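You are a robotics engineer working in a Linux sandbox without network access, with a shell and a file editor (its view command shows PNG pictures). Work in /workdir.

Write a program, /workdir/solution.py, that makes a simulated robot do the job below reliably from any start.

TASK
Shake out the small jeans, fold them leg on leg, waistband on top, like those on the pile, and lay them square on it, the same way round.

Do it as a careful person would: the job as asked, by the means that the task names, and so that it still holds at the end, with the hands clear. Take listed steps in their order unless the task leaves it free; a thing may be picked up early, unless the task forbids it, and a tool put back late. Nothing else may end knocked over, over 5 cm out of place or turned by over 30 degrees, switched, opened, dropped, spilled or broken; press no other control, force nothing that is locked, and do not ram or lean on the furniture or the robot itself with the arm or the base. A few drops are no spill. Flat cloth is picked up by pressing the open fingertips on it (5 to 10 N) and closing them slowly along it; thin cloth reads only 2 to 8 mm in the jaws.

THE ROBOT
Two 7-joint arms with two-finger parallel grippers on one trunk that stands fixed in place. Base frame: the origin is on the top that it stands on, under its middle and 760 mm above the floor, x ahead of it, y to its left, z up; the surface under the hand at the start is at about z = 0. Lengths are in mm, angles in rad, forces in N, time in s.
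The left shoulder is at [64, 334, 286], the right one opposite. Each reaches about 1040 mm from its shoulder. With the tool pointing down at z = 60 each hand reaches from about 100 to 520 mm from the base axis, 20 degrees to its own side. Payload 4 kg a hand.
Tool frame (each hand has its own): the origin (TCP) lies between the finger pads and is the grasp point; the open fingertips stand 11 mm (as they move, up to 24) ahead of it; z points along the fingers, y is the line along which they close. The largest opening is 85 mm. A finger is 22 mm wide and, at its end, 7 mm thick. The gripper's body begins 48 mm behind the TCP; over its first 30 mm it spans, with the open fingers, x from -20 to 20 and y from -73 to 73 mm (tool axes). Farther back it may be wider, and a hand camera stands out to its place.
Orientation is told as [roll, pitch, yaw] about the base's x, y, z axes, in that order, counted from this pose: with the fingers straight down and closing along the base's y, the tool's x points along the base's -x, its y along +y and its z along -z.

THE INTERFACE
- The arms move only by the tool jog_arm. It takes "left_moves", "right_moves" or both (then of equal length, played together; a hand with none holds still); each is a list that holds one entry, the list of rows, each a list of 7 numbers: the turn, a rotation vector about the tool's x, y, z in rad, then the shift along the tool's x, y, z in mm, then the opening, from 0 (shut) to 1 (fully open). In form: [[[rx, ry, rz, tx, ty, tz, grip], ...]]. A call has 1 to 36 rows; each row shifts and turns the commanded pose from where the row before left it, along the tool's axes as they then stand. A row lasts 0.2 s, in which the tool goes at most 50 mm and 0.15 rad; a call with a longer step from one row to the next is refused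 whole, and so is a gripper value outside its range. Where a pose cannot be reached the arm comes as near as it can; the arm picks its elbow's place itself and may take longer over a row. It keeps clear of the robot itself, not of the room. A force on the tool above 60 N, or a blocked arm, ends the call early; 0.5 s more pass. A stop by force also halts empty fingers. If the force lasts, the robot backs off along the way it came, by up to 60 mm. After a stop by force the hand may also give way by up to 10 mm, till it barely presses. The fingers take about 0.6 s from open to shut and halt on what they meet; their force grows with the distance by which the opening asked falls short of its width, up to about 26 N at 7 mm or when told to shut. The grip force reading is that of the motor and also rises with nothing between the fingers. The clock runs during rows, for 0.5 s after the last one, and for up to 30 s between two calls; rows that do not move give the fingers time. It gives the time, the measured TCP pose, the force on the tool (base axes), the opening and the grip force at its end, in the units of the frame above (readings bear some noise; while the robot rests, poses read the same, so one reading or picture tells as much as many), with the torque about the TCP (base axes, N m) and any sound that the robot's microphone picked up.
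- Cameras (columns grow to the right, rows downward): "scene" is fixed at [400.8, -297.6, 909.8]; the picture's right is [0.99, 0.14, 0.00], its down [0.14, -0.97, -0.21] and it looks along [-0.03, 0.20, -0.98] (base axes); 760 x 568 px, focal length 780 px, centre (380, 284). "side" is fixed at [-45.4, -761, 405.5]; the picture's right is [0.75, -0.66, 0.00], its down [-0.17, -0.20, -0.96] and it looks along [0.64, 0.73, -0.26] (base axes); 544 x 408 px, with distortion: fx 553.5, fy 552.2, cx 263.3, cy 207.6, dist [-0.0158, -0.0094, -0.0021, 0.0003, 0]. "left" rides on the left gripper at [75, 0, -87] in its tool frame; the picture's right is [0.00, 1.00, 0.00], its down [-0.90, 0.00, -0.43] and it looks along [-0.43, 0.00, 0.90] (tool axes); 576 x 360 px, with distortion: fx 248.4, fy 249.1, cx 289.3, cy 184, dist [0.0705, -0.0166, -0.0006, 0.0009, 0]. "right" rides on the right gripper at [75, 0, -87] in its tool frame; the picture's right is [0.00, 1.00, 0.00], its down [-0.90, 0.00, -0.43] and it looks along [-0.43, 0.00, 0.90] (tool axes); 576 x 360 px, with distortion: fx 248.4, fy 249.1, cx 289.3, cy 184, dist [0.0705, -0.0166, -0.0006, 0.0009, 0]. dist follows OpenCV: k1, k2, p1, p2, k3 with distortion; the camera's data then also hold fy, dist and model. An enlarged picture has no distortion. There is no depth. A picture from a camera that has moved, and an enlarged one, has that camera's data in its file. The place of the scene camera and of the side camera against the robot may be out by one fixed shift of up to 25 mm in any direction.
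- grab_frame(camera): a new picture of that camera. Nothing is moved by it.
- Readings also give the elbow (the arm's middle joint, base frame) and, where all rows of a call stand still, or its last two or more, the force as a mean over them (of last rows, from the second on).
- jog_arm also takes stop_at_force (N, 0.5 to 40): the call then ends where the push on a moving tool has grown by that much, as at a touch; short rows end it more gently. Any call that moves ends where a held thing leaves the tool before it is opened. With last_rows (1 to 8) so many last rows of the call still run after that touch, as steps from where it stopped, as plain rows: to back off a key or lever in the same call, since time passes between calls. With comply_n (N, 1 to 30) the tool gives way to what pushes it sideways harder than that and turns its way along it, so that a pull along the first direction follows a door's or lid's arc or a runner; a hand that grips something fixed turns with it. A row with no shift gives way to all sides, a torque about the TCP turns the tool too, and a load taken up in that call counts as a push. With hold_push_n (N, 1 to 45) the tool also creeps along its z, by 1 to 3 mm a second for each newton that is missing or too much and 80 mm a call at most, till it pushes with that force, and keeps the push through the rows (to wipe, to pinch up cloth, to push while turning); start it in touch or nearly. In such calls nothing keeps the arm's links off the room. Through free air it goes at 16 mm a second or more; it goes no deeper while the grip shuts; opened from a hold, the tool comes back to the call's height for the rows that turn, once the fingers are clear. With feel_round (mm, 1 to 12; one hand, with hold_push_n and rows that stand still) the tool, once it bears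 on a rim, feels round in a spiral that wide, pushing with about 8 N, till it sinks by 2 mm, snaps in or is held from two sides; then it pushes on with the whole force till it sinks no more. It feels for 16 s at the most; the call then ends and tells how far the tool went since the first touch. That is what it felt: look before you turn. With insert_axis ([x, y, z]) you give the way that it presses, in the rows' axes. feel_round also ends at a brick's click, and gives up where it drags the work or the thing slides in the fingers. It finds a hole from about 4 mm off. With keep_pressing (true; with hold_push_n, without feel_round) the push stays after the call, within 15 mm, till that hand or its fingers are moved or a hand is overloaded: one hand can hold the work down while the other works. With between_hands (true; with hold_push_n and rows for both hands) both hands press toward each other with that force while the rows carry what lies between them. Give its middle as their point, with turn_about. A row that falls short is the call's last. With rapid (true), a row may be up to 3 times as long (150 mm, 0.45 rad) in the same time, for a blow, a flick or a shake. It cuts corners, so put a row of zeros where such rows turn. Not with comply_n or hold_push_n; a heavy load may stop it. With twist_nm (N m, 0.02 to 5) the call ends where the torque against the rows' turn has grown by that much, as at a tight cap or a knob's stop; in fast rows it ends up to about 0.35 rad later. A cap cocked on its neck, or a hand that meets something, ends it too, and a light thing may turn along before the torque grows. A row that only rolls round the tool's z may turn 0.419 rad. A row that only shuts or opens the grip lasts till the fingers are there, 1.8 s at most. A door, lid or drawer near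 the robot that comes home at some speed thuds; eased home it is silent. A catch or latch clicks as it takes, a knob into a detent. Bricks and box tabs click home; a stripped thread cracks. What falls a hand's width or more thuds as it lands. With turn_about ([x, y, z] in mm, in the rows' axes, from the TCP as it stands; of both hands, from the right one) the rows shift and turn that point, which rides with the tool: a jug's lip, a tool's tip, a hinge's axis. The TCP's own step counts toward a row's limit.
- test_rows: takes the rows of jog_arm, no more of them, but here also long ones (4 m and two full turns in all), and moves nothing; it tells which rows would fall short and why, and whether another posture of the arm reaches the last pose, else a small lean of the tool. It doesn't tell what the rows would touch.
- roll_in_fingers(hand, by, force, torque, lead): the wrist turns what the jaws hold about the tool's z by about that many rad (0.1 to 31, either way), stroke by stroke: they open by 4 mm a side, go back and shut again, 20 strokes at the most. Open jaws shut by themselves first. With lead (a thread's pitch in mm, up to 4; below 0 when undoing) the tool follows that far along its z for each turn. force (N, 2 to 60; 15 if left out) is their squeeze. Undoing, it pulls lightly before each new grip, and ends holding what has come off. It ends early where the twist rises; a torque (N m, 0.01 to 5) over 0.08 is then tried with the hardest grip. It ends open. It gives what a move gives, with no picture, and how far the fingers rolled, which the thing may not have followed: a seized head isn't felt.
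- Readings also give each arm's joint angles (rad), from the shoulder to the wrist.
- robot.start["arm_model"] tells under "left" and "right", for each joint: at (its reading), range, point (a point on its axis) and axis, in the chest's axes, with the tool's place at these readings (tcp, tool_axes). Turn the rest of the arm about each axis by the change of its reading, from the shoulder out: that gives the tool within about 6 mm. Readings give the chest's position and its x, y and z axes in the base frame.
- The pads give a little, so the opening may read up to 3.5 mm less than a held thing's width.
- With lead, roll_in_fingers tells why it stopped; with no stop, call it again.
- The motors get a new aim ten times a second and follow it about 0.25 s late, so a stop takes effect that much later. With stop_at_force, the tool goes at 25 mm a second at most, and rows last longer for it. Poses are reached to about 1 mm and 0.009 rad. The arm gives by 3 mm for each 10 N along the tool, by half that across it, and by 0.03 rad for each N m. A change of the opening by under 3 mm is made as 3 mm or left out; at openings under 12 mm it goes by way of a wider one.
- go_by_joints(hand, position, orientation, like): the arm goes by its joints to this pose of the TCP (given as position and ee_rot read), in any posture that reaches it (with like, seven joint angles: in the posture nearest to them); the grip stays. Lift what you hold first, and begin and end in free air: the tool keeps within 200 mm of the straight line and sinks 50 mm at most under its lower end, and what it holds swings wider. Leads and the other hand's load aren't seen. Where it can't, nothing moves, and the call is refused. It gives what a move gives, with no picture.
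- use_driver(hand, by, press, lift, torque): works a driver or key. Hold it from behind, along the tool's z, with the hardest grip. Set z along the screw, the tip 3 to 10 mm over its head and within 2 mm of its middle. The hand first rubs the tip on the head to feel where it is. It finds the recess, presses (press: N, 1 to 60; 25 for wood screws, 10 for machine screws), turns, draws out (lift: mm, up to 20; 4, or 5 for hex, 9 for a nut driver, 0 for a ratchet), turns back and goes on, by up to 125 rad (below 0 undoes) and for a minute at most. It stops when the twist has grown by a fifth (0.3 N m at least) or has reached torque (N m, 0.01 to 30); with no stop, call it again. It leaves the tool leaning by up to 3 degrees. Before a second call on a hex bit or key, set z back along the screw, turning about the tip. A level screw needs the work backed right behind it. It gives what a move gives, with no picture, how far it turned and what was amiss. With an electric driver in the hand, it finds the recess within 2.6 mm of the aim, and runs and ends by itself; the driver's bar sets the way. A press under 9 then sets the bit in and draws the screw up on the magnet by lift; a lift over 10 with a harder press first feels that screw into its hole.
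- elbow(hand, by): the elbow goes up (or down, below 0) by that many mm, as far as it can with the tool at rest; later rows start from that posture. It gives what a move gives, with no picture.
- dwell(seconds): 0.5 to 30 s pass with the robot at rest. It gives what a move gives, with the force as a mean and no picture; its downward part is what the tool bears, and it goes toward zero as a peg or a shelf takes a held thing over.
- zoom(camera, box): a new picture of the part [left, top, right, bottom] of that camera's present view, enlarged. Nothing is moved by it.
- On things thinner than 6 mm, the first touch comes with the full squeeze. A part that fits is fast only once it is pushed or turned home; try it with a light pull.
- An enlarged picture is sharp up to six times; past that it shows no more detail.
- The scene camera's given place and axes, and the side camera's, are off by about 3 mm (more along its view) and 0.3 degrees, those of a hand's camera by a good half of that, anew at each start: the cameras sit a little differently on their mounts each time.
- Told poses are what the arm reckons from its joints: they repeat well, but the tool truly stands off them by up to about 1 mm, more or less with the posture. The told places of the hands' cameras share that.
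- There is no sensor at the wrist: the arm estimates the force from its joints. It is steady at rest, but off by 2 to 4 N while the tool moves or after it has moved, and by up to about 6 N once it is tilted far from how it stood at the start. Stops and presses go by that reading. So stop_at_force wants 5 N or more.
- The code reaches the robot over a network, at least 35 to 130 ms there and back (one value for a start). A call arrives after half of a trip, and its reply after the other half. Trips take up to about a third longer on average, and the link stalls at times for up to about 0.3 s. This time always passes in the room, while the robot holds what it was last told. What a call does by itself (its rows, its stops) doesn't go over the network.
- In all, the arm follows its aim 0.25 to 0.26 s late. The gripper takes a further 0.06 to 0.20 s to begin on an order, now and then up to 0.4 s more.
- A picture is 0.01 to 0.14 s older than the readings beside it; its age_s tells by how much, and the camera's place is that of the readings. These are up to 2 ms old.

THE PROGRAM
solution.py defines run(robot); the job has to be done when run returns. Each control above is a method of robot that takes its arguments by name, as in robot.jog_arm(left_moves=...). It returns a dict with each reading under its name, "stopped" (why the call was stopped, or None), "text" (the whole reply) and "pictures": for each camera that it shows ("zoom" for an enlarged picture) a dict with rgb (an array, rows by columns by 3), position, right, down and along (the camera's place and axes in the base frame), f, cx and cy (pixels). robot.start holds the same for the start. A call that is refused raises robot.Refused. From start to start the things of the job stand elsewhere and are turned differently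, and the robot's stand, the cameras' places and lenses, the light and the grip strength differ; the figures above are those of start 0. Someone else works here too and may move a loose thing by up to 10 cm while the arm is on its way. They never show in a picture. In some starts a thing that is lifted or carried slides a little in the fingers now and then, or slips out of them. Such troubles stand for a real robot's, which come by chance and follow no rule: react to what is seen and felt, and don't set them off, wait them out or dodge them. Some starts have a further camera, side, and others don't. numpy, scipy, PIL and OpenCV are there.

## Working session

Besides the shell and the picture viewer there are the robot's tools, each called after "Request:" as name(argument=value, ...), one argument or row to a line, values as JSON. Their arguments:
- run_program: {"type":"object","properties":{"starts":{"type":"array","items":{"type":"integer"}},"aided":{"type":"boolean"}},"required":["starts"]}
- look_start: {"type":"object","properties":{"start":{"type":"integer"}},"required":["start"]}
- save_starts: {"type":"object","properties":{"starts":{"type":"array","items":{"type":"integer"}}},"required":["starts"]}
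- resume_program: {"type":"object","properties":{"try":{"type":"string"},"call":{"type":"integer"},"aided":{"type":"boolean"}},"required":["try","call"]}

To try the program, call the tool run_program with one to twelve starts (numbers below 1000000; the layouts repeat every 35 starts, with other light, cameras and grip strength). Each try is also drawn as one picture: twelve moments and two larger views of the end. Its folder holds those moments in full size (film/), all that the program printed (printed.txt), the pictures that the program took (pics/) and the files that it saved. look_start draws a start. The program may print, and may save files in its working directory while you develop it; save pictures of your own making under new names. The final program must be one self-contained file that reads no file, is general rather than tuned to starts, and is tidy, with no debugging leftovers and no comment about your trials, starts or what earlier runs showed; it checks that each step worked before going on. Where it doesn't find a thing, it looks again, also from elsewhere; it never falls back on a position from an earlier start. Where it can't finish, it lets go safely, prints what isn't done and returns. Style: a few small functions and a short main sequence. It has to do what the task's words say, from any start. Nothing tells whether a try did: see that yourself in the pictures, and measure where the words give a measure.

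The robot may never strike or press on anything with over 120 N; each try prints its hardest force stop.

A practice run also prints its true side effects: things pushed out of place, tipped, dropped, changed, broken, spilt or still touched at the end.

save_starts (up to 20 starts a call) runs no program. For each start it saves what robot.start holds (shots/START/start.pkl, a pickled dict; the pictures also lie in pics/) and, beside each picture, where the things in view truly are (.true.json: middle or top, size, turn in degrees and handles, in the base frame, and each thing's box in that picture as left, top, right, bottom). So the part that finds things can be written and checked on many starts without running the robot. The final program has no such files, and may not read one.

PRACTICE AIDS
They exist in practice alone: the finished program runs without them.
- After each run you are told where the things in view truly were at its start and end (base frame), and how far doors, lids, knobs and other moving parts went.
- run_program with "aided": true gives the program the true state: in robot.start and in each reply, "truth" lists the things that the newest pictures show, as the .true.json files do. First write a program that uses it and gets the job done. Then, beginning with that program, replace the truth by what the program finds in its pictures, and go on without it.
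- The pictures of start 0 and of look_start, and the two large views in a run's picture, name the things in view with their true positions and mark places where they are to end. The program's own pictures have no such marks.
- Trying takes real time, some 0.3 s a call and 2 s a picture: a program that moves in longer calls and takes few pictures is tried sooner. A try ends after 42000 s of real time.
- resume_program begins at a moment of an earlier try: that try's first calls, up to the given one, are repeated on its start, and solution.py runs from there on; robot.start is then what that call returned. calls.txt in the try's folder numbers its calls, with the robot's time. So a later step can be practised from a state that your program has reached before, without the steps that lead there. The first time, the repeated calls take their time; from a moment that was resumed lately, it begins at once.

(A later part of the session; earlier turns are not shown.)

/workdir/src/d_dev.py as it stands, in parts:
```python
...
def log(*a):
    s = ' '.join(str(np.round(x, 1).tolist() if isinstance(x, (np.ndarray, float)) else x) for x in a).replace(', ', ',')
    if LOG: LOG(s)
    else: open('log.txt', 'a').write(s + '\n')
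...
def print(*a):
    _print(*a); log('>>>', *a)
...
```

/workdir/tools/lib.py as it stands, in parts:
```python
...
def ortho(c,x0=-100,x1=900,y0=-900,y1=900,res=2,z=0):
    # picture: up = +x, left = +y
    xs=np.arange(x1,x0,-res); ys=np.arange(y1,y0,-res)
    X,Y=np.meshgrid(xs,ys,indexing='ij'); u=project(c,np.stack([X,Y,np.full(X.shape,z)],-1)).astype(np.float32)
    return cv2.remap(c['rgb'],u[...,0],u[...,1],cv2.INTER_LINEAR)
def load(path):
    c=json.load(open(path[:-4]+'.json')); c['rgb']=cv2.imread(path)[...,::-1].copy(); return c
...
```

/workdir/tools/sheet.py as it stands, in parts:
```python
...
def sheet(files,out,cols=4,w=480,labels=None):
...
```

```bash
cd /workdir; for s in 42 36 60 47; do echo == $s; grep -v '^    T\| pic ' runs/010_start$s/log.txt | cut -c1-290 | grep -B3 -A3 -m2 'blocked'; done
```

```text
== 42
#22 [52.7/1201] hold_by_hems.pinch.touch.rest s0 l:[411,-178,4] w50.7 F[-3,0,6] L[0,0] q[1.0,1.0,0.1,1.2,-0.1,1.0,-1.1] r:[411,-421,857] w8.4 F[1,-1,-3] L[62,-43] q[-1.1,-0.4,-0.5,0.9,0.0,1.3,0.4] 
#23 [55.6/1306] hold_by_hems.pinch s0 l:[411,-179,9] w8.4 F[-3,0,7] L[0,-1] q[1.0,1.0,0.1,1.2,-0.1,1.0,-1.1] r:[411,-421,857] w8.4 F[1,-1,-3] L[62,-43] q[-1.1,-0.4,-0.5,0.9,0.0,1.3,0.4] 
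#24 [56.6/1345] hold_by_hems.move s1 l:[410,-178,41] w7.3 F[-1,1,0] L[0,0] q[1.0,0.9,0.1,1.1,-0.1,1.0,-1.1] r:[411,-421,857] w8.4 F[1,-1,-3] L[62,-43] q[-1.1,-0.4,-0.5,0.9,0.0,1.3,0.4] 
#25 [59.9/1490] open_waist.hang.move s6 l:[466,-43,477] w6.7 F[-2,1,-1] L[13,-10] q[0.8,0.4,0.1,0.7,-0.0,1.7,-0.8] r:[307,-146,783] w8.4 F[2,-1,-2] L[92,19] q[-0.3,-0.9,-0.3,1.7,-0.5,0.7,-0.0] stopped in row 11 (right hand): the arm was blocked (upper arm on something outside); the 
>>> Starting again: stopped in row 11 (right hand): the arm was blocked (upper arm on something outside); the commanded pose is now the measured one
#28 [62.0/1574] put_down s86 l:[469,-45,465] w84.8 F[-1,2,-1] L[13,-9] q[0.8,0.4,0.1,0.8,-0.0,1.7,-0.8] r:[305,-137,790] w85.1 F[4,-1,-1] L[93,20] q[-0.3,-0.9,-0.3,1.7,-0.5,0.7,-0.0] stopped in row 2 (right hand): the arm was blocked (upper arm on something outside); the c
#29 [65.3/1644] hold_by_hems.find_loose_end.scan.swing s51 l:[403,-51,380] w84.8 F[-2,0,-1] L[17,-19] q[0.8,0.2,-0.0,1.5,0.0,1.0,-0.0] r:[293,-140,789] w85.1 F[4,-2,-1] L[93,20] q[-0.3,-0.9,-0.3,1.7,-0.5,0.7,-0.0] 
#30 [66.5/1649] hold_by_hems.find_loose_end.scan.swing s0 l:[403,-51,380] w84.8 F[-1,2,-2] L[17,-19] q[0.8,0.2,-0.0,1.5,0.0,1.0,-0.0] r:[297,-150,779] w85.1 F[3,0,0] L[91,18] q[-0.3,-0.9,-0.3,1.7,-0.5,0.7,0.0] stopped (right hand): the arm was blocked (upper arm on something outside); the 
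== 36
#22 [51.8/1253] hold_by_hems.pinch.touch.rest s0 l:[392,-249,3] w50.4 F[0,0,5] L[0,-1] q[1.1,1.1,0.1,0.9,-0.1,1.1,-1.1] r:[409,-420,857] w8.4 F[-5,-1,-3] L[62,-43] q[-0.9,-0.3,-0.6,0.9,0.2,1.3,0.3] 
#23 [55.7/1414] hold_by_hems.pinch s0 l:[392,-250,9] w8.8 F[1,-2,7] L[0,-1] q[1.1,1.1,0.1,0.9,-0.1,1.1,-1.1] r:[409,-420,857] w8.4 F[-5,-1,-3] L[62,-43] q[-0.9,-0.3,-0.6,0.9,0.2,1.3,0.3] 
#24 [56.7/1457] hold_by_hems.move s2 l:[391,-247,39] w7.9 F[-1,-1,0] L[0,0] q[1.1,1.1,0.1,0.9,-0.1,1.2,-1.1] r:[409,-420,856] w8.4 F[-5,-1,-3] L[62,-43] q[-0.9,-0.3,-0.6,0.9,0.2,1.3,0.3] 
#25 [58.7/1542] open_waist.hang.move s5 l:[416,-167,272] w7.9 F[1,0,-4] L[4,-3] q[1.0,0.7,0.1,0.9,-0.0,1.5,-1.0] r:[378,-307,828] w8.4 F[-4,-2,-5] L[87,-29] q[-0.6,-0.7,-0.4,1.5,0.0,0.8,0.1] stopped in row 6 (right hand): the arm was blocked (upper arm on something outside); the c
>>> Starting again: stopped in row 6 (right hand): the arm was blocked (upper arm on something outside); the commanded pose is now the measured one
#28 [60.0/1607] put_down.move s4 l:[420,-165,271] w7.9 F[0,0,-1] L[4,-2] q[1.0,0.7,0.1,0.9,-0.0,1.5,-1.0] r:[381,-312,821] w8.4 F[-5,-2,-3] L[86,-29] q[-0.6,-0.7,-0.4,1.5,0.0,0.7,0.1] stopped in row 2 (right hand): the arm was blocked (upper arm on something outside); the c
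#29 [61.5/1689] put_down s0 l:[420,-166,258] w85.2 F[0,-2,0] L[4,-2] q[1.0,0.7,0.1,0.9,-0.0,1.5,-1.0] r:[392,-313,824] w85.2 F[-6,-3,-1] L[86,-29] q[-0.6,-0.7,-0.4,1.5,0.0,0.7,0.1] 
#30 [62.4/1725] put_down.move s0 l:[419,-166,271] w85.2 F[0,-2,0] L[4,-2] q[1.0,0.7,0.1,0.9,-0.0,1.5,-1.0] r:[380,-309,823] w85.2 F[-7,-3,0] L[86,-30] q[-0.6,-0.7,-0.4,1.5,0.0,0.7,0.1] 
== 60
#22 [50.0/1181] hold_by_hems.pinch.touch.rest s0 l:[389,-186,4] w50.4 F[0,2,6] L[0,0] q[1.2,1.0,0.4,1.2,-0.4,1.0,-1.0] r:[411,-419,858] w7.9 F[-1,-2,-2] L[61,-43] q[-0.9,-0.3,-0.6,0.8,0.3,1.3,0.3] 
#23 [54.0/1338] hold_by_hems.pinch s0 l:[389,-186,9] w7.7 F[-1,0,8] L[0,0] q[1.2,1.0,0.4,1.2,-0.4,1.0,-1.0] r:[410,-419,858] w7.9 F[-1,-2,-2] L[61,-43] q[-0.9,-0.3,-0.6,0.8,0.3,1.3,0.3] 
#24 [54.8/1372] hold_by_hems.move s0 l:[388,-184,42] w7.3 F[0,4,1] L[0,0] q[1.2,1.0,0.4,1.2,-0.4,1.1,-1.0] r:[410,-420,858] w7.9 F[-1,-2,-2] L[61,-43] q[-0.9,-0.3,-0.6,0.8,0.3,1.3,0.3] 
#25 [57.1/1477] open_waist.hang.move s13 l:[418,-139,253] w7.3 F[-2,2,0] L[5,-2] q[1.1,0.7,0.4,1.1,-0.2,1.4,-1.0] r:[376,-334,833] w7.9 F[-1,-1,-1] L[88,-38] q[-0.6,-0.7,-0.4,1.5,0.1,0.6,0.1] stopped in row 5 (right hand): the arm was blocked (upper arm on something outside); the c
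>>> Starting again: stopped in row 5 (right hand): the arm was blocked (upper arm on something outside); the commanded pose is now the measured one
#28 [60.2/1611] put_down s83 l:[418,-139,239] w85.1 F[-1,1,0] L[5,-2] q[1.2,0.7,0.4,1.1,-0.2,1.3,-1.0] r:[387,-340,834] w85.1 F[-3,-3,0] L[88,-38] q[-0.6,-0.7,-0.4,1.5,0.1,0.6,0.1] 
#29 [61.0/1643] put_down.move s0 l:[417,-139,252] w85.1 F[-1,1,0] L[5,-2] q[1.2,0.7,0.4,1.1,-0.2,1.3,-1.0] r:[375,-336,832] w85.1 F[-3,-4,0] L[87,-39] q[-0.7,-0.7,-0.4,1.5,0.1,0.6,0.1] 
#30 [63.7/1654] hold_by_hems.find_loose_end.scan.move s4 l:[401,-7,379] w85.1 F[-2,2,0] L[18,-18] q[1.0,0.1,0.3,1.6,-0.0,1.0,0.0] r:[384,-427,381] w85.1 F[0,-1,2] L[24,-7] q[-0.6,-0.3,-0.2,1.9,-0.1,1.1,0.1] 
== 47
#22 [50.3/1163] hold_by_hems.pinch.touch.rest s0 l:[392,-269,3] w50.8 F[-1,1,8] L[0,0] q[1.2,1.2,0.3,0.7,-0.3,1.2,-1.0] r:[410,-493,854] w8.0 F[1,-2,-3] L[54,-50] q[-1.3,-0.3,-0.6,0.8,-0.0,1.3,0.6] 
#23 [54.1/1305] hold_by_hems.pinch s0 l:[393,-269,6] w8.5 F[0,2,7] L[0,0] q[1.2,1.2,0.3,0.8,-0.3,1.2,-1.0] r:[410,-493,854] w8.0 F[1,-2,-3] L[54,-50] q[-1.3,-0.3,-0.6,0.8,-0.0,1.3,0.6] 
#24 [55.1/1339] hold_by_hems.move s0 l:[391,-269,39] w8.0 F[-1,-1,1] L[0,0] q[1.2,1.1,0.3,0.7,-0.3,1.3,-1.0] r:[410,-493,854] w8.0 F[1,-1,-3] L[54,-50] q[-1.3,-0.3,-0.6,0.8,-0.0,1.3,0.6] 
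#25 [59.5/1509] open_waist.hang.move s20 l:[508,-23,584] w7.2 F[1,1,2] L[25,-19] q[0.9,0.3,0.4,0.6,-0.2,1.7,-0.6] r:[250,-82,760] w8.0 F[1,-1,-4] L[105,56] q[0.2,-0.9,-0.5,2.2,-0.6,-0.3,-0.2] stopped in row 16 (right hand): the arm was blocked; the commanded pose is now the measure
>>> Starting again: stopped in row 16 (right hand): the arm was blocked; the commanded pose is now the measured one
#28 [61.3/1588] put_down s86 l:[511,-29,570] w85.2 F[1,-1,1] L[25,-18] q[0.9,0.3,0.4,0.6,-0.2,1.6,-0.6] r:[242,-81,773] w84.8 F[2,-3,-2] L[106,58] q[0.2,-0.9,-0.5,2.2,-0.6,-0.4,-0.2] stopped in row 2 (right hand): the arm was blocked (upper arm on something outside); the c
#29 [64.3/1661] hold_by_hems.find_loose_end.scan.swing s77 l:[408,-147,380] w85.2 F[2,0,2] L[15,-20] q[1.0,0.3,0.1,1.3,-0.1,1.1,0.0] r:[232,-86,766] w84.8 F[2,-3,-2] L[106,58] q[0.2,-0.9,-0.5,2.2,-0.6,-0.4,-0.2] 
#30 [65.6/1667] hold_by_hems.find_loose_end.scan.swing s0 l:[408,-147,380] w85.2 F[1,-1,3] L[15,-20] q[1.0,0.3,0.1,1.3,-0.1,1.1,0.0] r:[236,-87,765] w84.8 F[0,-2,-1] L[105,56] q[0.2,-0.9,-0.5,2.2,-0.6,-0.3,-0.2] stopped (right hand): the arm was blocked (upper arm on something outside); th
```

View /workdir/runs/010_start42/film.png

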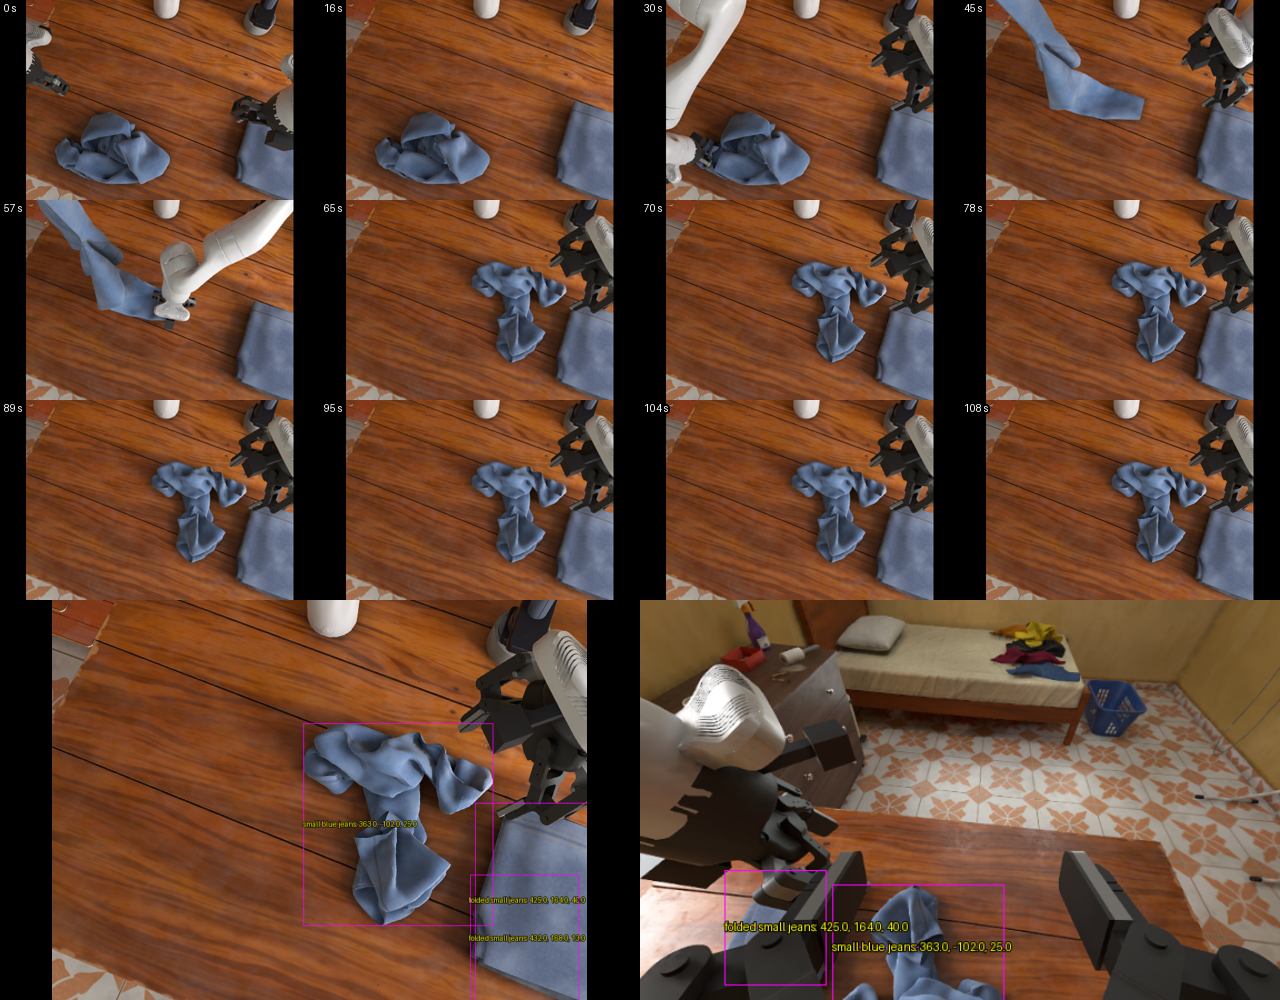

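```bash
cd /workdir; cat > tools/tg.py <<'EOF'
import sys,re,glob; sys.path.insert(0,'/workdir/tools')
from lib import *; from sheet import sheet
def runs(n): return sorted(glob.glob(f'/workdir/runs/{n:03d}_start*'),key=lambda r:int(r.split('start')[-1]))
def name(r): return r.split('start')[-1]+' v'+open(r+'/log.txt').readline().split()[1]
def pics(run,cam,pat):
    allc=[l.strip() for l in open(run+'/log.txt') if re.match(rf'#\d+ pic {cam} ',l)]
    fs=[f for f in sorted(glob.glob(f'{run}/pics/*_{cam}.png')) if not f.endswith(f'000_{cam}.png')]
    return [f for l,f in zip(allc,fs) if re.search(pat,l)]
def pile_of(run):
    l=[l for l in open(run+'/log.txt') if '= pile_in Pile' in l][1]
    return np.array(eval(re.search(r'centre=\((\[.*?\])',l)[1]))
def both(a,b,box,res=1.6,z=5):
    A,B=load(a),load(b); oa,ob=ortho(A,*box,res,z),ortho(B,*box,res,z)
    m=int((box[3]-(A['position'][1]+B['position'][1])/2)/res); oa[:,m:]=ob[:,m:]
    return bright(oa[...,::-1])
def bright(o):
    o=o.astype(float); b=o[...,0][o[...,0]>o[...,2]+10]
    k=170/np.percentile(b,70) if len(b)>100 else 1
    return np.clip(o*k,0,255).astype(np.uint8).copy()
def scans(r,pat,res=2.2):
    c=pile_of(r); return [both(a,b,(50,750,c[1]-960,c[1]+20),res) for a,b in zip(pics(r,'left',pat+'.*scan'),pics(r,'right',pat+'.*scan'))]
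def stage(n,pat,cols=4,w=470,out='viz/a.png'):
    ims=[];lab=[]
    for r in runs(n):
        for k,o in enumerate(scans(r,pat)): ims.append(o); lab.append(name(r)+f' #{k}')
    sheet(ims,'/workdir/'+out,cols,w,lab)
if __name__=='__main__': stage(int(sys.argv[1]),sys.argv[2],int(sys.argv[3]) if len(sys.argv)>3 else 4,int(sys.argv[4]) if len(sys.argv)>4 else 470)
EOF
python3 - <<'EOF'
import sys; sys.path.insert(0,'/workdir/tools')
from tg import *
ims=[];lab=[]
for r in runs(10):
    S=[scans(r,p,2.4) for p in('find_waist','find_fold','find_strip')]
    if not S[0]: continue
    for s in S: ims.append(s[0] if s else np.zeros((291,408,3),np.uint8)); lab.append(name(r))
sheet(ims[:12],'viz/a.png',3,560,lab[:12]); sheet(ims[12:],'viz/b.png',3,560,lab[12:])
EOF
for r in runs/010_*; do head -1 $r/log.txt; done
```

```text
variant 7 {'HEM_SPREAD': 175,'WAIST_EDGE': 70,'DEEP_GRIP': (70,25),'WIPE_HEIGHT': 90}
variant 10 {'HEM_SPREAD': 135,'WAIST_EDGE': 70,'DEEP_GRIP': (70,25),'WIPE_HEIGHT': 90}
variant 0 {'HEM_SPREAD': 135,'WAIST_EDGE': 25,'DEEP_GRIP': (64,42),'WIPE_HEIGHT': 82}
variant 8 {'HEM_SPREAD': 135,'WAIST_EDGE': 25,'DEEP_GRIP': (80,35),'WIPE_HEIGHT': 90}
variant 5 {'HEM_SPREAD': 175,'WAIST_EDGE': 25,'DEEP_GRIP': (80,35),'WIPE_HEIGHT': 82}
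variant 2 {'HEM_SPREAD': 135,'WAIST_EDGE': 70,'DEEP_GRIP': (80,35),'WIPE_HEIGHT': 82}
variant 6 {'HEM_SPREAD': 135,'WAIST_EDGE': 70,'DEEP_GRIP': (64,42),'WIPE_HEIGHT': 90}
variant 3 {'HEM_SPREAD': 175,'WAIST_EDGE': 70,'DEEP_GRIP': (64,42),'WIPE_HEIGHT': 82}
variant 1 {'HEM_SPREAD': 175,'WAIST_EDGE': 25,'DEEP_GRIP': (70,25),'WIPE_HEIGHT': 82}
variant 11 {'HEM_SPREAD': 175,'WAIST_EDGE': 70,'DEEP_GRIP': (80,35),'WIPE_HEIGHT': 90}
variant 4 {'HEM_SPREAD': 135,'WAIST_EDGE': 25,'DEEP_GRIP': (70,25),'WIPE_HEIGHT': 82}
variant 9 {'HEM_SPREAD': 175,'WAIST_EDGE': 25,'DEEP_GRIP': (64,42),'WIPE_HEIGHT': 90}
```

View /workdir/viz/a.png

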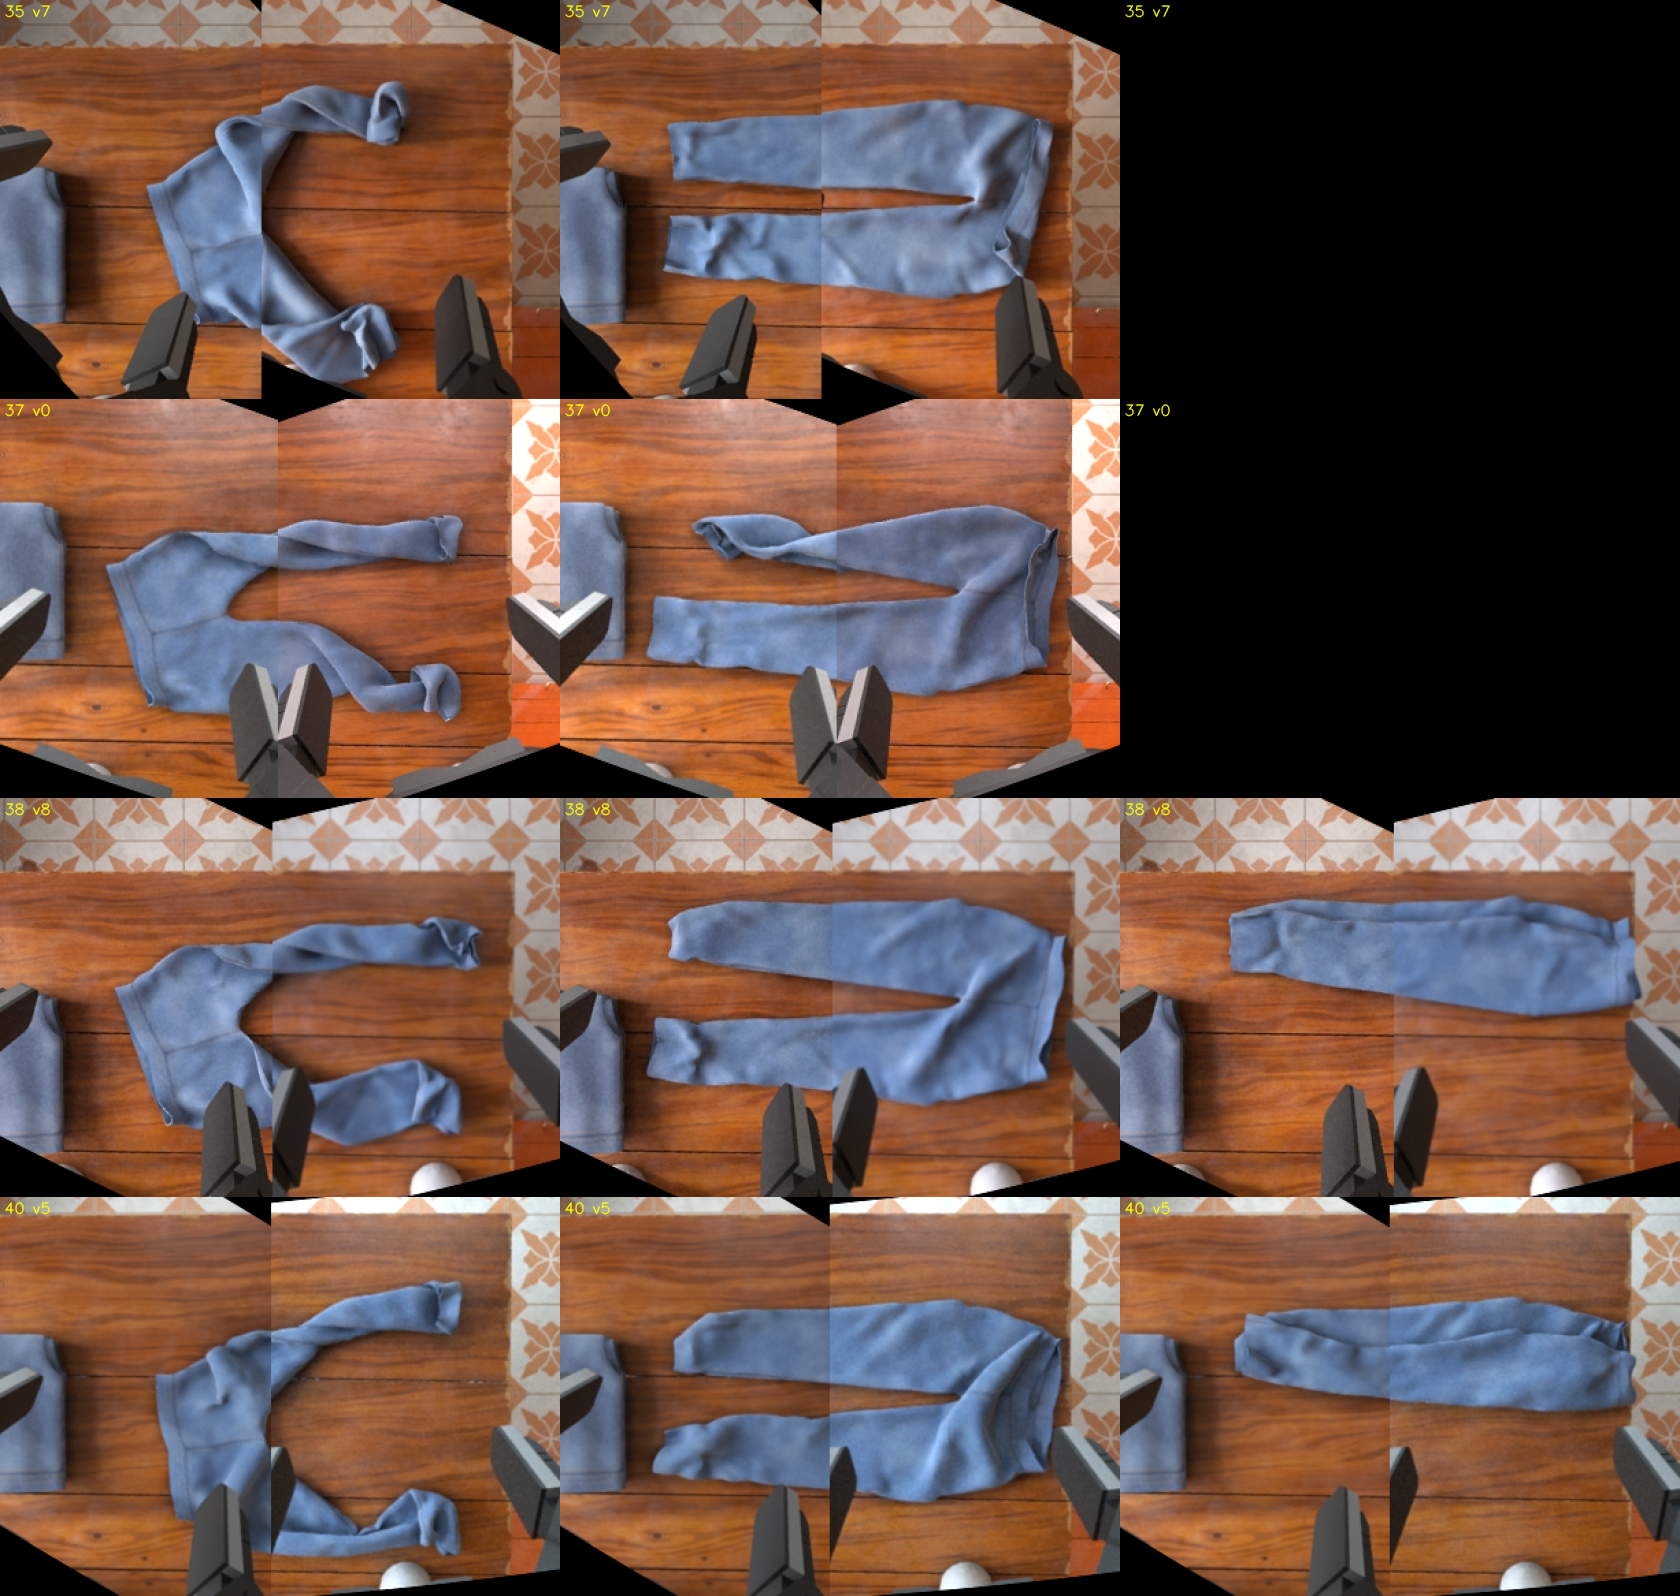

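View /workdir/viz/b.png

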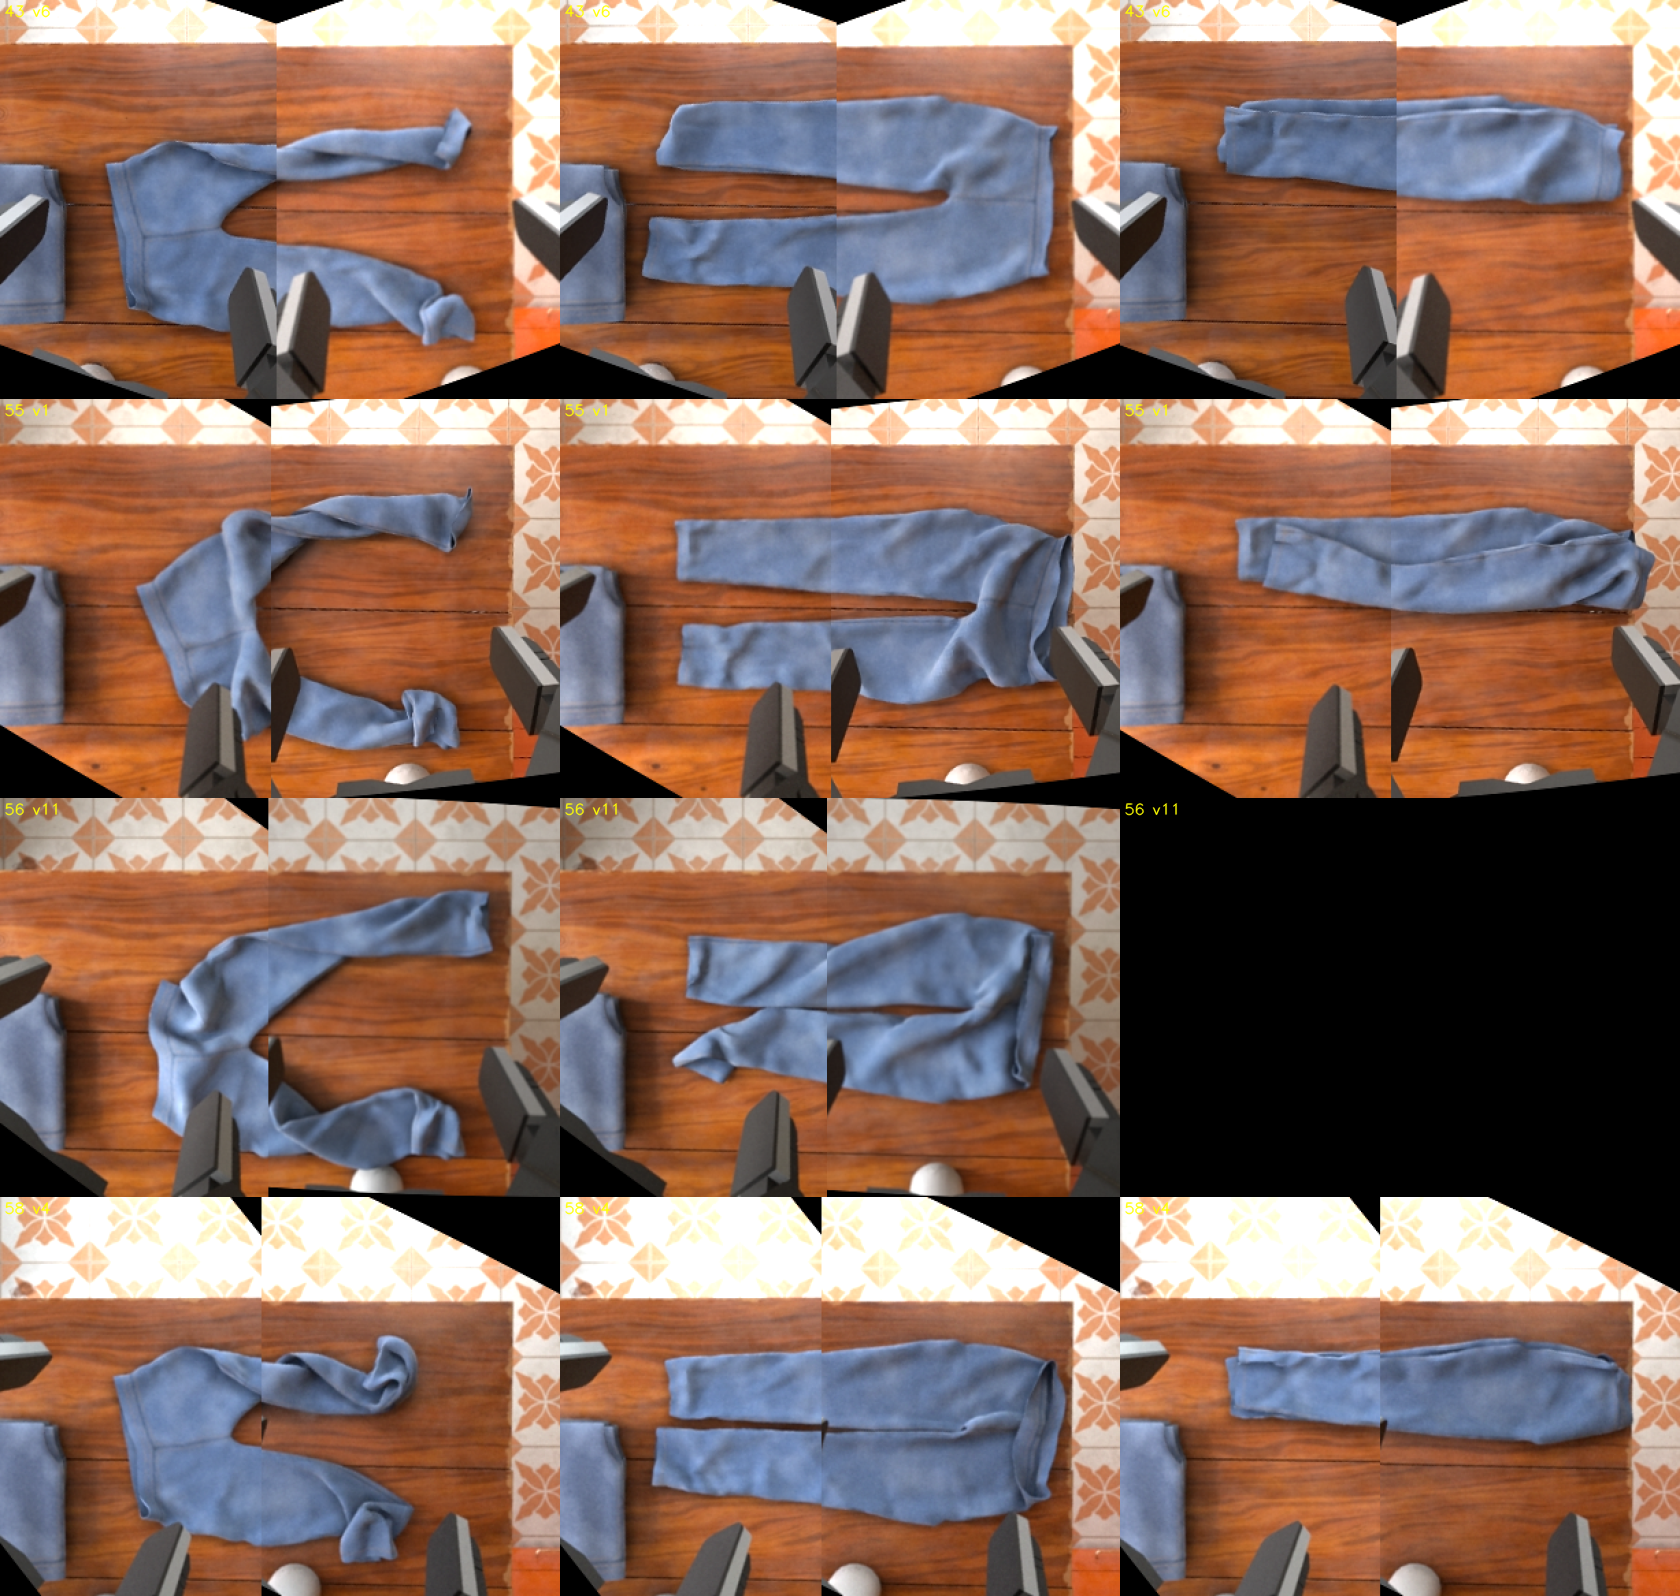

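```bash
cd /workdir; python3 - <<'EOF'
import sys; sys.path.insert(0,'/workdir/tools')
from tg import *
ims=[];lab=[]
for r in runs(10):
    e=pics(r,'left',' overhang')
    if not e: continue
    c=pile_of(r); o=bright(ortho(load(e[0]),c[0]-220,c[0]+180,c[1]-200,c[1]+200,.85,70)[...,::-1])
    px=lambda x,y:(int((200-y)/.85),int((180-x)/.85)); cv2.rectangle(o,px(132,99),px(-132,-99),(0,255,0),1)
    ims.append(o); lab.append(name(r))
    for f in pics(r,'scene','pre stack')+pics(r,'scene','post .*overhang'):
        ims.append(bright(ortho(load(f),c[0]-220,c[0]+180,c[1]-200,c[1]+200,.85,70)[...,::-1])); lab.append(f[-14:])
sheet(ims,'viz/a.png',4,400,lab)
ims=[];lab=[]
for r in runs(10):
    for f in pics(r,'side','pre stack')+pics(r,'side','post .*overhang'): ims.append(f); lab.append(name(r))
print(len(ims))
if ims: sheet(ims,'viz/b.png',3,600,lab)
EOF
grep -v ' pic ' runs/010_start43/log.txt | cut -c1-270 | tail -48
```

```text
15
#62 [136.5/3129] fold_legs.pinch.touch.move s0 l:[271,322,114] w44.8 F[1,1,1] L[-3,-30] q[0.0,0.4,0.8,2.4,-0.7,1.0,-0.1] r:[252,-291,112] w44.4 F[1,-1,1] L[-3,-27] q[0.3,0.4,-0.5,2.3,0.6,0.9,0.2] 
#63 [137.7/3137] fold_legs.pinch.touch.move s2 l:[269,317,12] w44.8 F[1,0,-1] L[-4,-30] q[-0.2,0.7,0.6,2.4,-1.1,0.9,0.3] r:[249,-296,11] w44.4 F[0,0,0] L[-3,-27] q[0.5,0.7,-0.3,2.4,0.9,0.7,-0.2] 
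#64 [139.1/3161] fold_legs.pinch.touch.rest s0 l:[270,314,7] w45.2 F[1,2,6] L[-3,-30] q[-0.2,0.8,0.6,2.5,-1.1,0.8,0.3] r:[251,-298,6] w44.8 F[0,3,8] L[-2,-27] q[0.5,0.7,-0.3,2.4,0.9,0.6,-0.2] 
#65 [146.2/3314] fold_legs.pinch s0 l:[287,311,9] w8.0 F[0,0,8] L[-3,-30] q[-0.1,0.8,0.6,2.4,-1.1,0.9,0.2] r:[268,-299,9] w2.8 F[-1,1,8] L[-3,-27] q[0.4,0.7,-0.3,2.4,0.9,0.7,-0.1] 
#66 [147.8/3352] fold_legs.move s0 l:[287,311,44] w8.0 F[1,0,0] L[-3,-30] q[-0.1,0.6,0.6,2.4,-1.0,0.9,0.1] r:[268,-300,45] w2.8 F[2,-1,-1] L[-3,-27] q[0.4,0.6,-0.4,2.4,0.8,0.8,0.0] 
#67 [151.6/3456] fold_legs.move s0 l:[537,284,27] w8.0 F[1,-2,0] L[-35,-4] q[0.3,1.2,0.7,0.9,-0.6,1.8,-1.2] r:[532,-326,27] w2.4 F[1,0,0] L[-35,-3] q[-0.1,1.2,-0.4,0.9,0.4,1.7,1.2] 
    T {'centre': [488,-38,10],'top_z': 50,'own_corners': [[544,297,37],[522,257,4],[528,-381,18],[507,-385,38]],'lies_open': 0.5,'neck': [407,-382,20]}
#70 [153.2/3502] fold_legs.release s0 l:[537,284,25] w44.8 F[2,-2,0] L[-35,-4] q[0.3,1.3,0.7,0.9,-0.6,1.8,-1.2] r:[531,-327,25] w45.2 F[1,0,0] L[-35,-3] q[-0.1,1.2,-0.4,0.9,0.4,1.7,1.2] 
#71 [155.2/3532] fold_legs.release.move s0 l:[600,276,127] w44.8 F[0,0,-2] L[-26,-4] q[0.2,1.1,0.7,0.7,-0.6,1.9,-1.3] r:[594,-334,126] w45.2 F[2,-1,-1] L[-27,-3] q[-0.1,1.1,-0.4,0.6,0.4,1.9,1.3] 
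#72 [158.6/3546] follow_pile.move s0 l:[312,444,372] w84.8 F[0,0,0] L[21,10] q[0.6,-0.5,0.4,2.0,0.5,1.3,-0.6] r:[387,-215,370] w85.2 F[1,0,1] L[24,8] q[-0.3,-0.3,-0.4,1.9,-0.3,1.1,0.3] 
#73 [162.7/3560] follow_pile.straighten.swing s0 l:[308,442,381] w84.8 F[1,1,-1] L[21,10] q[-0.4,-0.4,0.0,2.0,0.0,1.2,-0.0] r:[383,-216,379] w85.2 F[1,0,1] L[24,8] q[-0.3,-0.3,-0.4,1.9,-0.3,1.1,0.3] 
#74 [165.3/3570] follow_pile.straighten.swing s0 l:[309,441,382] w84.8 F[0,1,-1] L[21,10] q[-0.4,-0.4,0.0,2.0,0.0,1.2,-0.0] r:[382,-216,379] w85.2 F[1,-2,1] L[24,8] q[0.0,-0.3,-0.2,1.9,-0.1,1.1,0.1] 
    T {'centre': [487,-38,10],'top_z': 49,'own_corners': [[542,302,29],[522,257,4],[527,-381,19],[505,-382,40]],'lies_open': 0.51,'neck': [405,-383,16]}
   = pile_in Pile(centre=([327.,466.]),along=([1.00e+00,-1.22e-16]),half=([131.,100.]))
#77 [166.7/3577] lift_strip.find_strip.scan.move s0 l:[384,219,379] w84.8 F[0,1,-1] L[24,-8] q[-0.1,-0.3,-0.3,1.9,-0.1,1.1,0.2] r:[384,-217,381] w85.2 F[1,0,2] L[24,9] q[0.0,-0.3,-0.2,1.9,-0.1,1.1,0.1] 
   = leg_end (([473.19,-390.82]),([-0.06,-0.99]))
   = leg_end (([497.44,329.55]),([-0.04,0.99]))
   = find_strip (([473.19,-390.82]),([497.44,329.55]),(-11.87))
#80 [168.4/3586] lift_strip.pinch.touch.move s0 l:[496,286,114] w64.8 F[0,0,-2] L[0,0] q[-0.0,0.5,-0.2,1.8,0.1,0.8,-0.2] r:[475,-350,114] w64.4 F[2,-2,0] L[3,0] q[-0.1,0.5,-0.0,1.9,0.0,0.7,0.0] 
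#81 [169.7/3610] lift_strip.pinch.touch.move s0 l:[497,288,10] w64.8 F[1,1,0] L[0,0] q[0.0,0.7,-0.1,1.9,0.2,0.6,-0.2] r:[475,-348,11] w64.4 F[1,0,-1] L[3,0] q[-0.1,0.7,-0.0,2.0,0.0,0.4,-0.0] 
#82 [171.1/3668] lift_strip.pinch.touch.rest s0 l:[497,288,4] w65.2 F[0,0,7] L[0,0] q[-0.0,0.7,-0.1,1.9,0.2,0.5,-0.2] r:[476,-348,5] w64.8 F[-1,-3,8] L[3,0] q[-0.1,0.7,-0.0,2.0,0.0,0.4,0.0] 
#83 [174.1/3806] lift_strip.pinch s0 l:[497,261,13] w10.4 F[-1,2,7] L[0,0] q[0.1,0.7,-0.1,1.9,0.2,0.6,-0.3] r:[478,-320,14] w13.2 F[3,-3,8] L[4,0] q[0.0,0.7,0.0,2.0,0.0,0.4,-0.1] 
#84 [176.6/3871] lift_strip.move s0 l:[491,109,201] w8.0 F[1,0,-2] L[0,0] q[0.4,0.5,-0.2,1.5,0.1,1.2,-0.5] r:[484,-170,205] w13.2 F[1,0,-1] L[3,0] q[0.4,0.4,0.0,1.7,0.0,1.1,-0.4] 
    T {'centre': [488,-32,98],'top_z': 244,'own_corners': [[524,114,243],[521,123,184],[520,-202,212],[500,-192,231]],'lies_open': 0.26,'neck': [441,-218,210]}
   = denim_at np.False_
    T {'centre': [488,-33,98],'top_z': 244,'own_corners': [[524,114,243],[521,123,184],[520,-202,211],[500,-192,231]],'lies_open': 0.26,'neck': [441,-218,210]}
   = denim_at np.False_
#87 [181.3/3998] stack.move s1 l:[223,477,316] w8.0 F[1,-1,-2] L[0,0] q[-0.2,-0.3,0.4,2.0,0.1,1.4,-1.0] r:[459,446,344] w11.6 F[0,-2,-1] L[17,42] q[1.0,0.9,-0.3,0.6,0.2,0.9,0.4] 
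#88 [183.7/4061] stack.rest s0 l:[223,477,316] w8.0 F[1,-1,-2] L[0,0] q[-0.2,-0.3,0.4,2.0,0.1,1.4,-1.0] r:[459,446,343] w11.6 F[0,-1,0] L[17,42] q[1.0,0.9,-0.3,0.6,0.2,0.9,0.4] 
#89 [185.3/4108] stack.move s0 l:[222,476,214] w8.0 F[1,1,-1] L[0,0] q[-0.2,-0.2,0.5,2.2,0.1,1.1,-0.9] r:[498,447,250] w11.6 F[2,-2,2] L[17,42] q[0.9,1.0,-0.3,0.7,0.2,0.7,0.5] 
#90 [187.1/4163] stack.move s0 l:[321,487,80] w8.0 F[1,0,-1] L[0,0] q[-0.2,0.4,0.4,2.3,-0.3,0.6,-0.7] r:[497,446,249] w11.6 F[0,-1,2] L[17,42] q[0.9,1.0,-0.3,0.7,0.2,0.7,0.5] 
    T {'centre': [374,477,110],'top_z': 295,'own_corners': [[312,520,123],[296,518,72],[520,475,281],[508,443,290]],'lies_open': 0.25,'neck': [548,413,242]}
    T {'centre': [374,477,110],'top_z': 295,'own_corners': [[312,520,123],[296,518,72],[520,475,281],[509,443,290]],'lies_open': 0.25,'neck': [548,413,242]}
#93 [188.2/4197] stack.release s0 l:[321,486,80] w24.0 F[2,0,-1] L[0,0] q[-0.2,0.4,0.4,2.3,-0.3,0.6,-0.7] r:[497,446,249] w11.6 F[0,-1,2] L[17,42] q[0.9,1.0,-0.3,0.7,0.2,0.7,0.5] 
#94 [189.4/4231] stack.release.move s0 l:[367,486,79] w24.0 F[0,0,-1] L[0,0] q[-0.2,0.4,0.4,2.1,-0.3,0.6,-0.8] r:[497,446,249] w11.6 F[0,-1,2] L[17,42] q[0.9,1.0,-0.3,0.7,0.2,0.7,0.5] 
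#95 [190.8/4273] stack.release.move s0 l:[376,487,180] w24.0 F[-1,0,-1] L[0,0] q[-0.1,0.2,0.5,2.0,-0.1,1.0,-1.0] r:[497,446,249] w11.6 F[0,-1,2] L[17,42] q[0.9,1.0,-0.3,0.7,0.2,0.7,0.5] 
#96 [192.5/4313] stack.move s0 l:[407,651,446] w85.2 F[0,0,-2] L[9,8] q[-0.7,0.2,0.1,1.1,-0.0,1.6,0.0] r:[497,446,249] w11.6 F[1,-1,2] L[17,42] q[0.9,1.0,-0.3,0.7,0.2,0.7,0.5] 
#97 [195.4/4379] stack.move s0 l:[405,649,459] w85.2 F[0,0,-2] L[9,9] q[-0.7,0.2,0.1,1.1,-0.0,1.6,0.0] r:[279,442,94] w11.6 F[1,0,0] L[-2,22] q[1.1,1.1,-0.3,0.7,0.1,1.0,0.3] 
    T {'centre': [322,476,73],'top_z': 135,'own_corners': [[367,526,84],[309,512,75],[308,481,105],[303,453,128]],'lies_open': 0.22,'neck': [330,410,84]}
    T {'centre': [322,476,73],'top_z': 136,'own_corners': [[367,526,84],[309,512,75],[308,481,105],[303,453,128]],'lies_open': 0.22,'neck': [330,410,84]}
#100 [196.6/4409] stack.release s0 l:[405,649,459] w85.2 F[0,0,-2] L[9,9] q[-0.7,0.2,0.1,1.1,-0.0,1.6,0.0] r:[279,443,94] w23.6 F[1,-2,0] L[-3,22] q[1.1,1.1,-0.3,0.7,0.1,1.0,0.3] 
#101 [197.8/4434] stack.release.move s0 l:[405,649,459] w85.2 F[0,0,-2] L[9,9] q[-0.7,0.2,0.1,1.1,-0.0,1.6,0.0] r:[216,442,91] w24.0 F[0,-1,1] L[-2,22] q[1.2,1.1,-0.3,0.8,0.1,0.9,0.2] 
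#102 [199.0/4460] stack.release.move s0 l:[405,649,459] w85.2 F[0,0,-2] L[9,9] q[-0.7,0.2,0.1,1.1,-0.0,1.6,0.0] r:[205,441,190] w23.6 F[1,0,0] L[-3,22] q[1.2,1.0,-0.3,0.6,0.1,1.1,0.2] 
#103 [201.8/4497] overhang.move s0 l:[317,458,385] w85.2 F[0,0,-1] L[20,10] q[-0.6,-0.4,-0.1,1.9,-0.1,1.2,0.1] r:[309,-202,348] w85.2 F[2,-1,-1] L[18,8] q[0.8,-0.4,0.2,2.0,0.1,1.2,-0.3] stopped in row 8 (right hand): the arm was blocked (forearm on something outside); t
#104 [202.8/4499] overhang.swing s0 l:[308,444,380] w85.2 F[1,1,0] L[21,9] q[-0.5,-0.4,-0.0,2.0,-0.0,1.2,0.0] r:[305,-204,361] w85.2 F[1,0,-1] L[18,8] q[0.8,-0.4,0.2,2.0,0.1,1.2,-0.3] 
#105 [204.1/4502] overhang.swing s0 l:[309,444,380] w85.2 F[1,0,0] L[21,9] q[-0.5,-0.4,-0.0,2.0,-0.0,1.2,0.0] r:[307,-215,363] w85.2 F[0,0,-1] L[17,7] q[0.7,-0.4,0.1,2.0,0.1,1.2,-0.2] stopped (right hand): the arm was blocked (upper arm on something outside); the comman
    T {'centre': [286,478,67],'top_z': 104,'own_corners': [[355,517,88],[301,513,76],[149,507,25],[162,491,2]],'lies_open': 0.22,'neck': [143,394,13]}
>>> The jeans lie on the pile and stick out by 38 mm.
```

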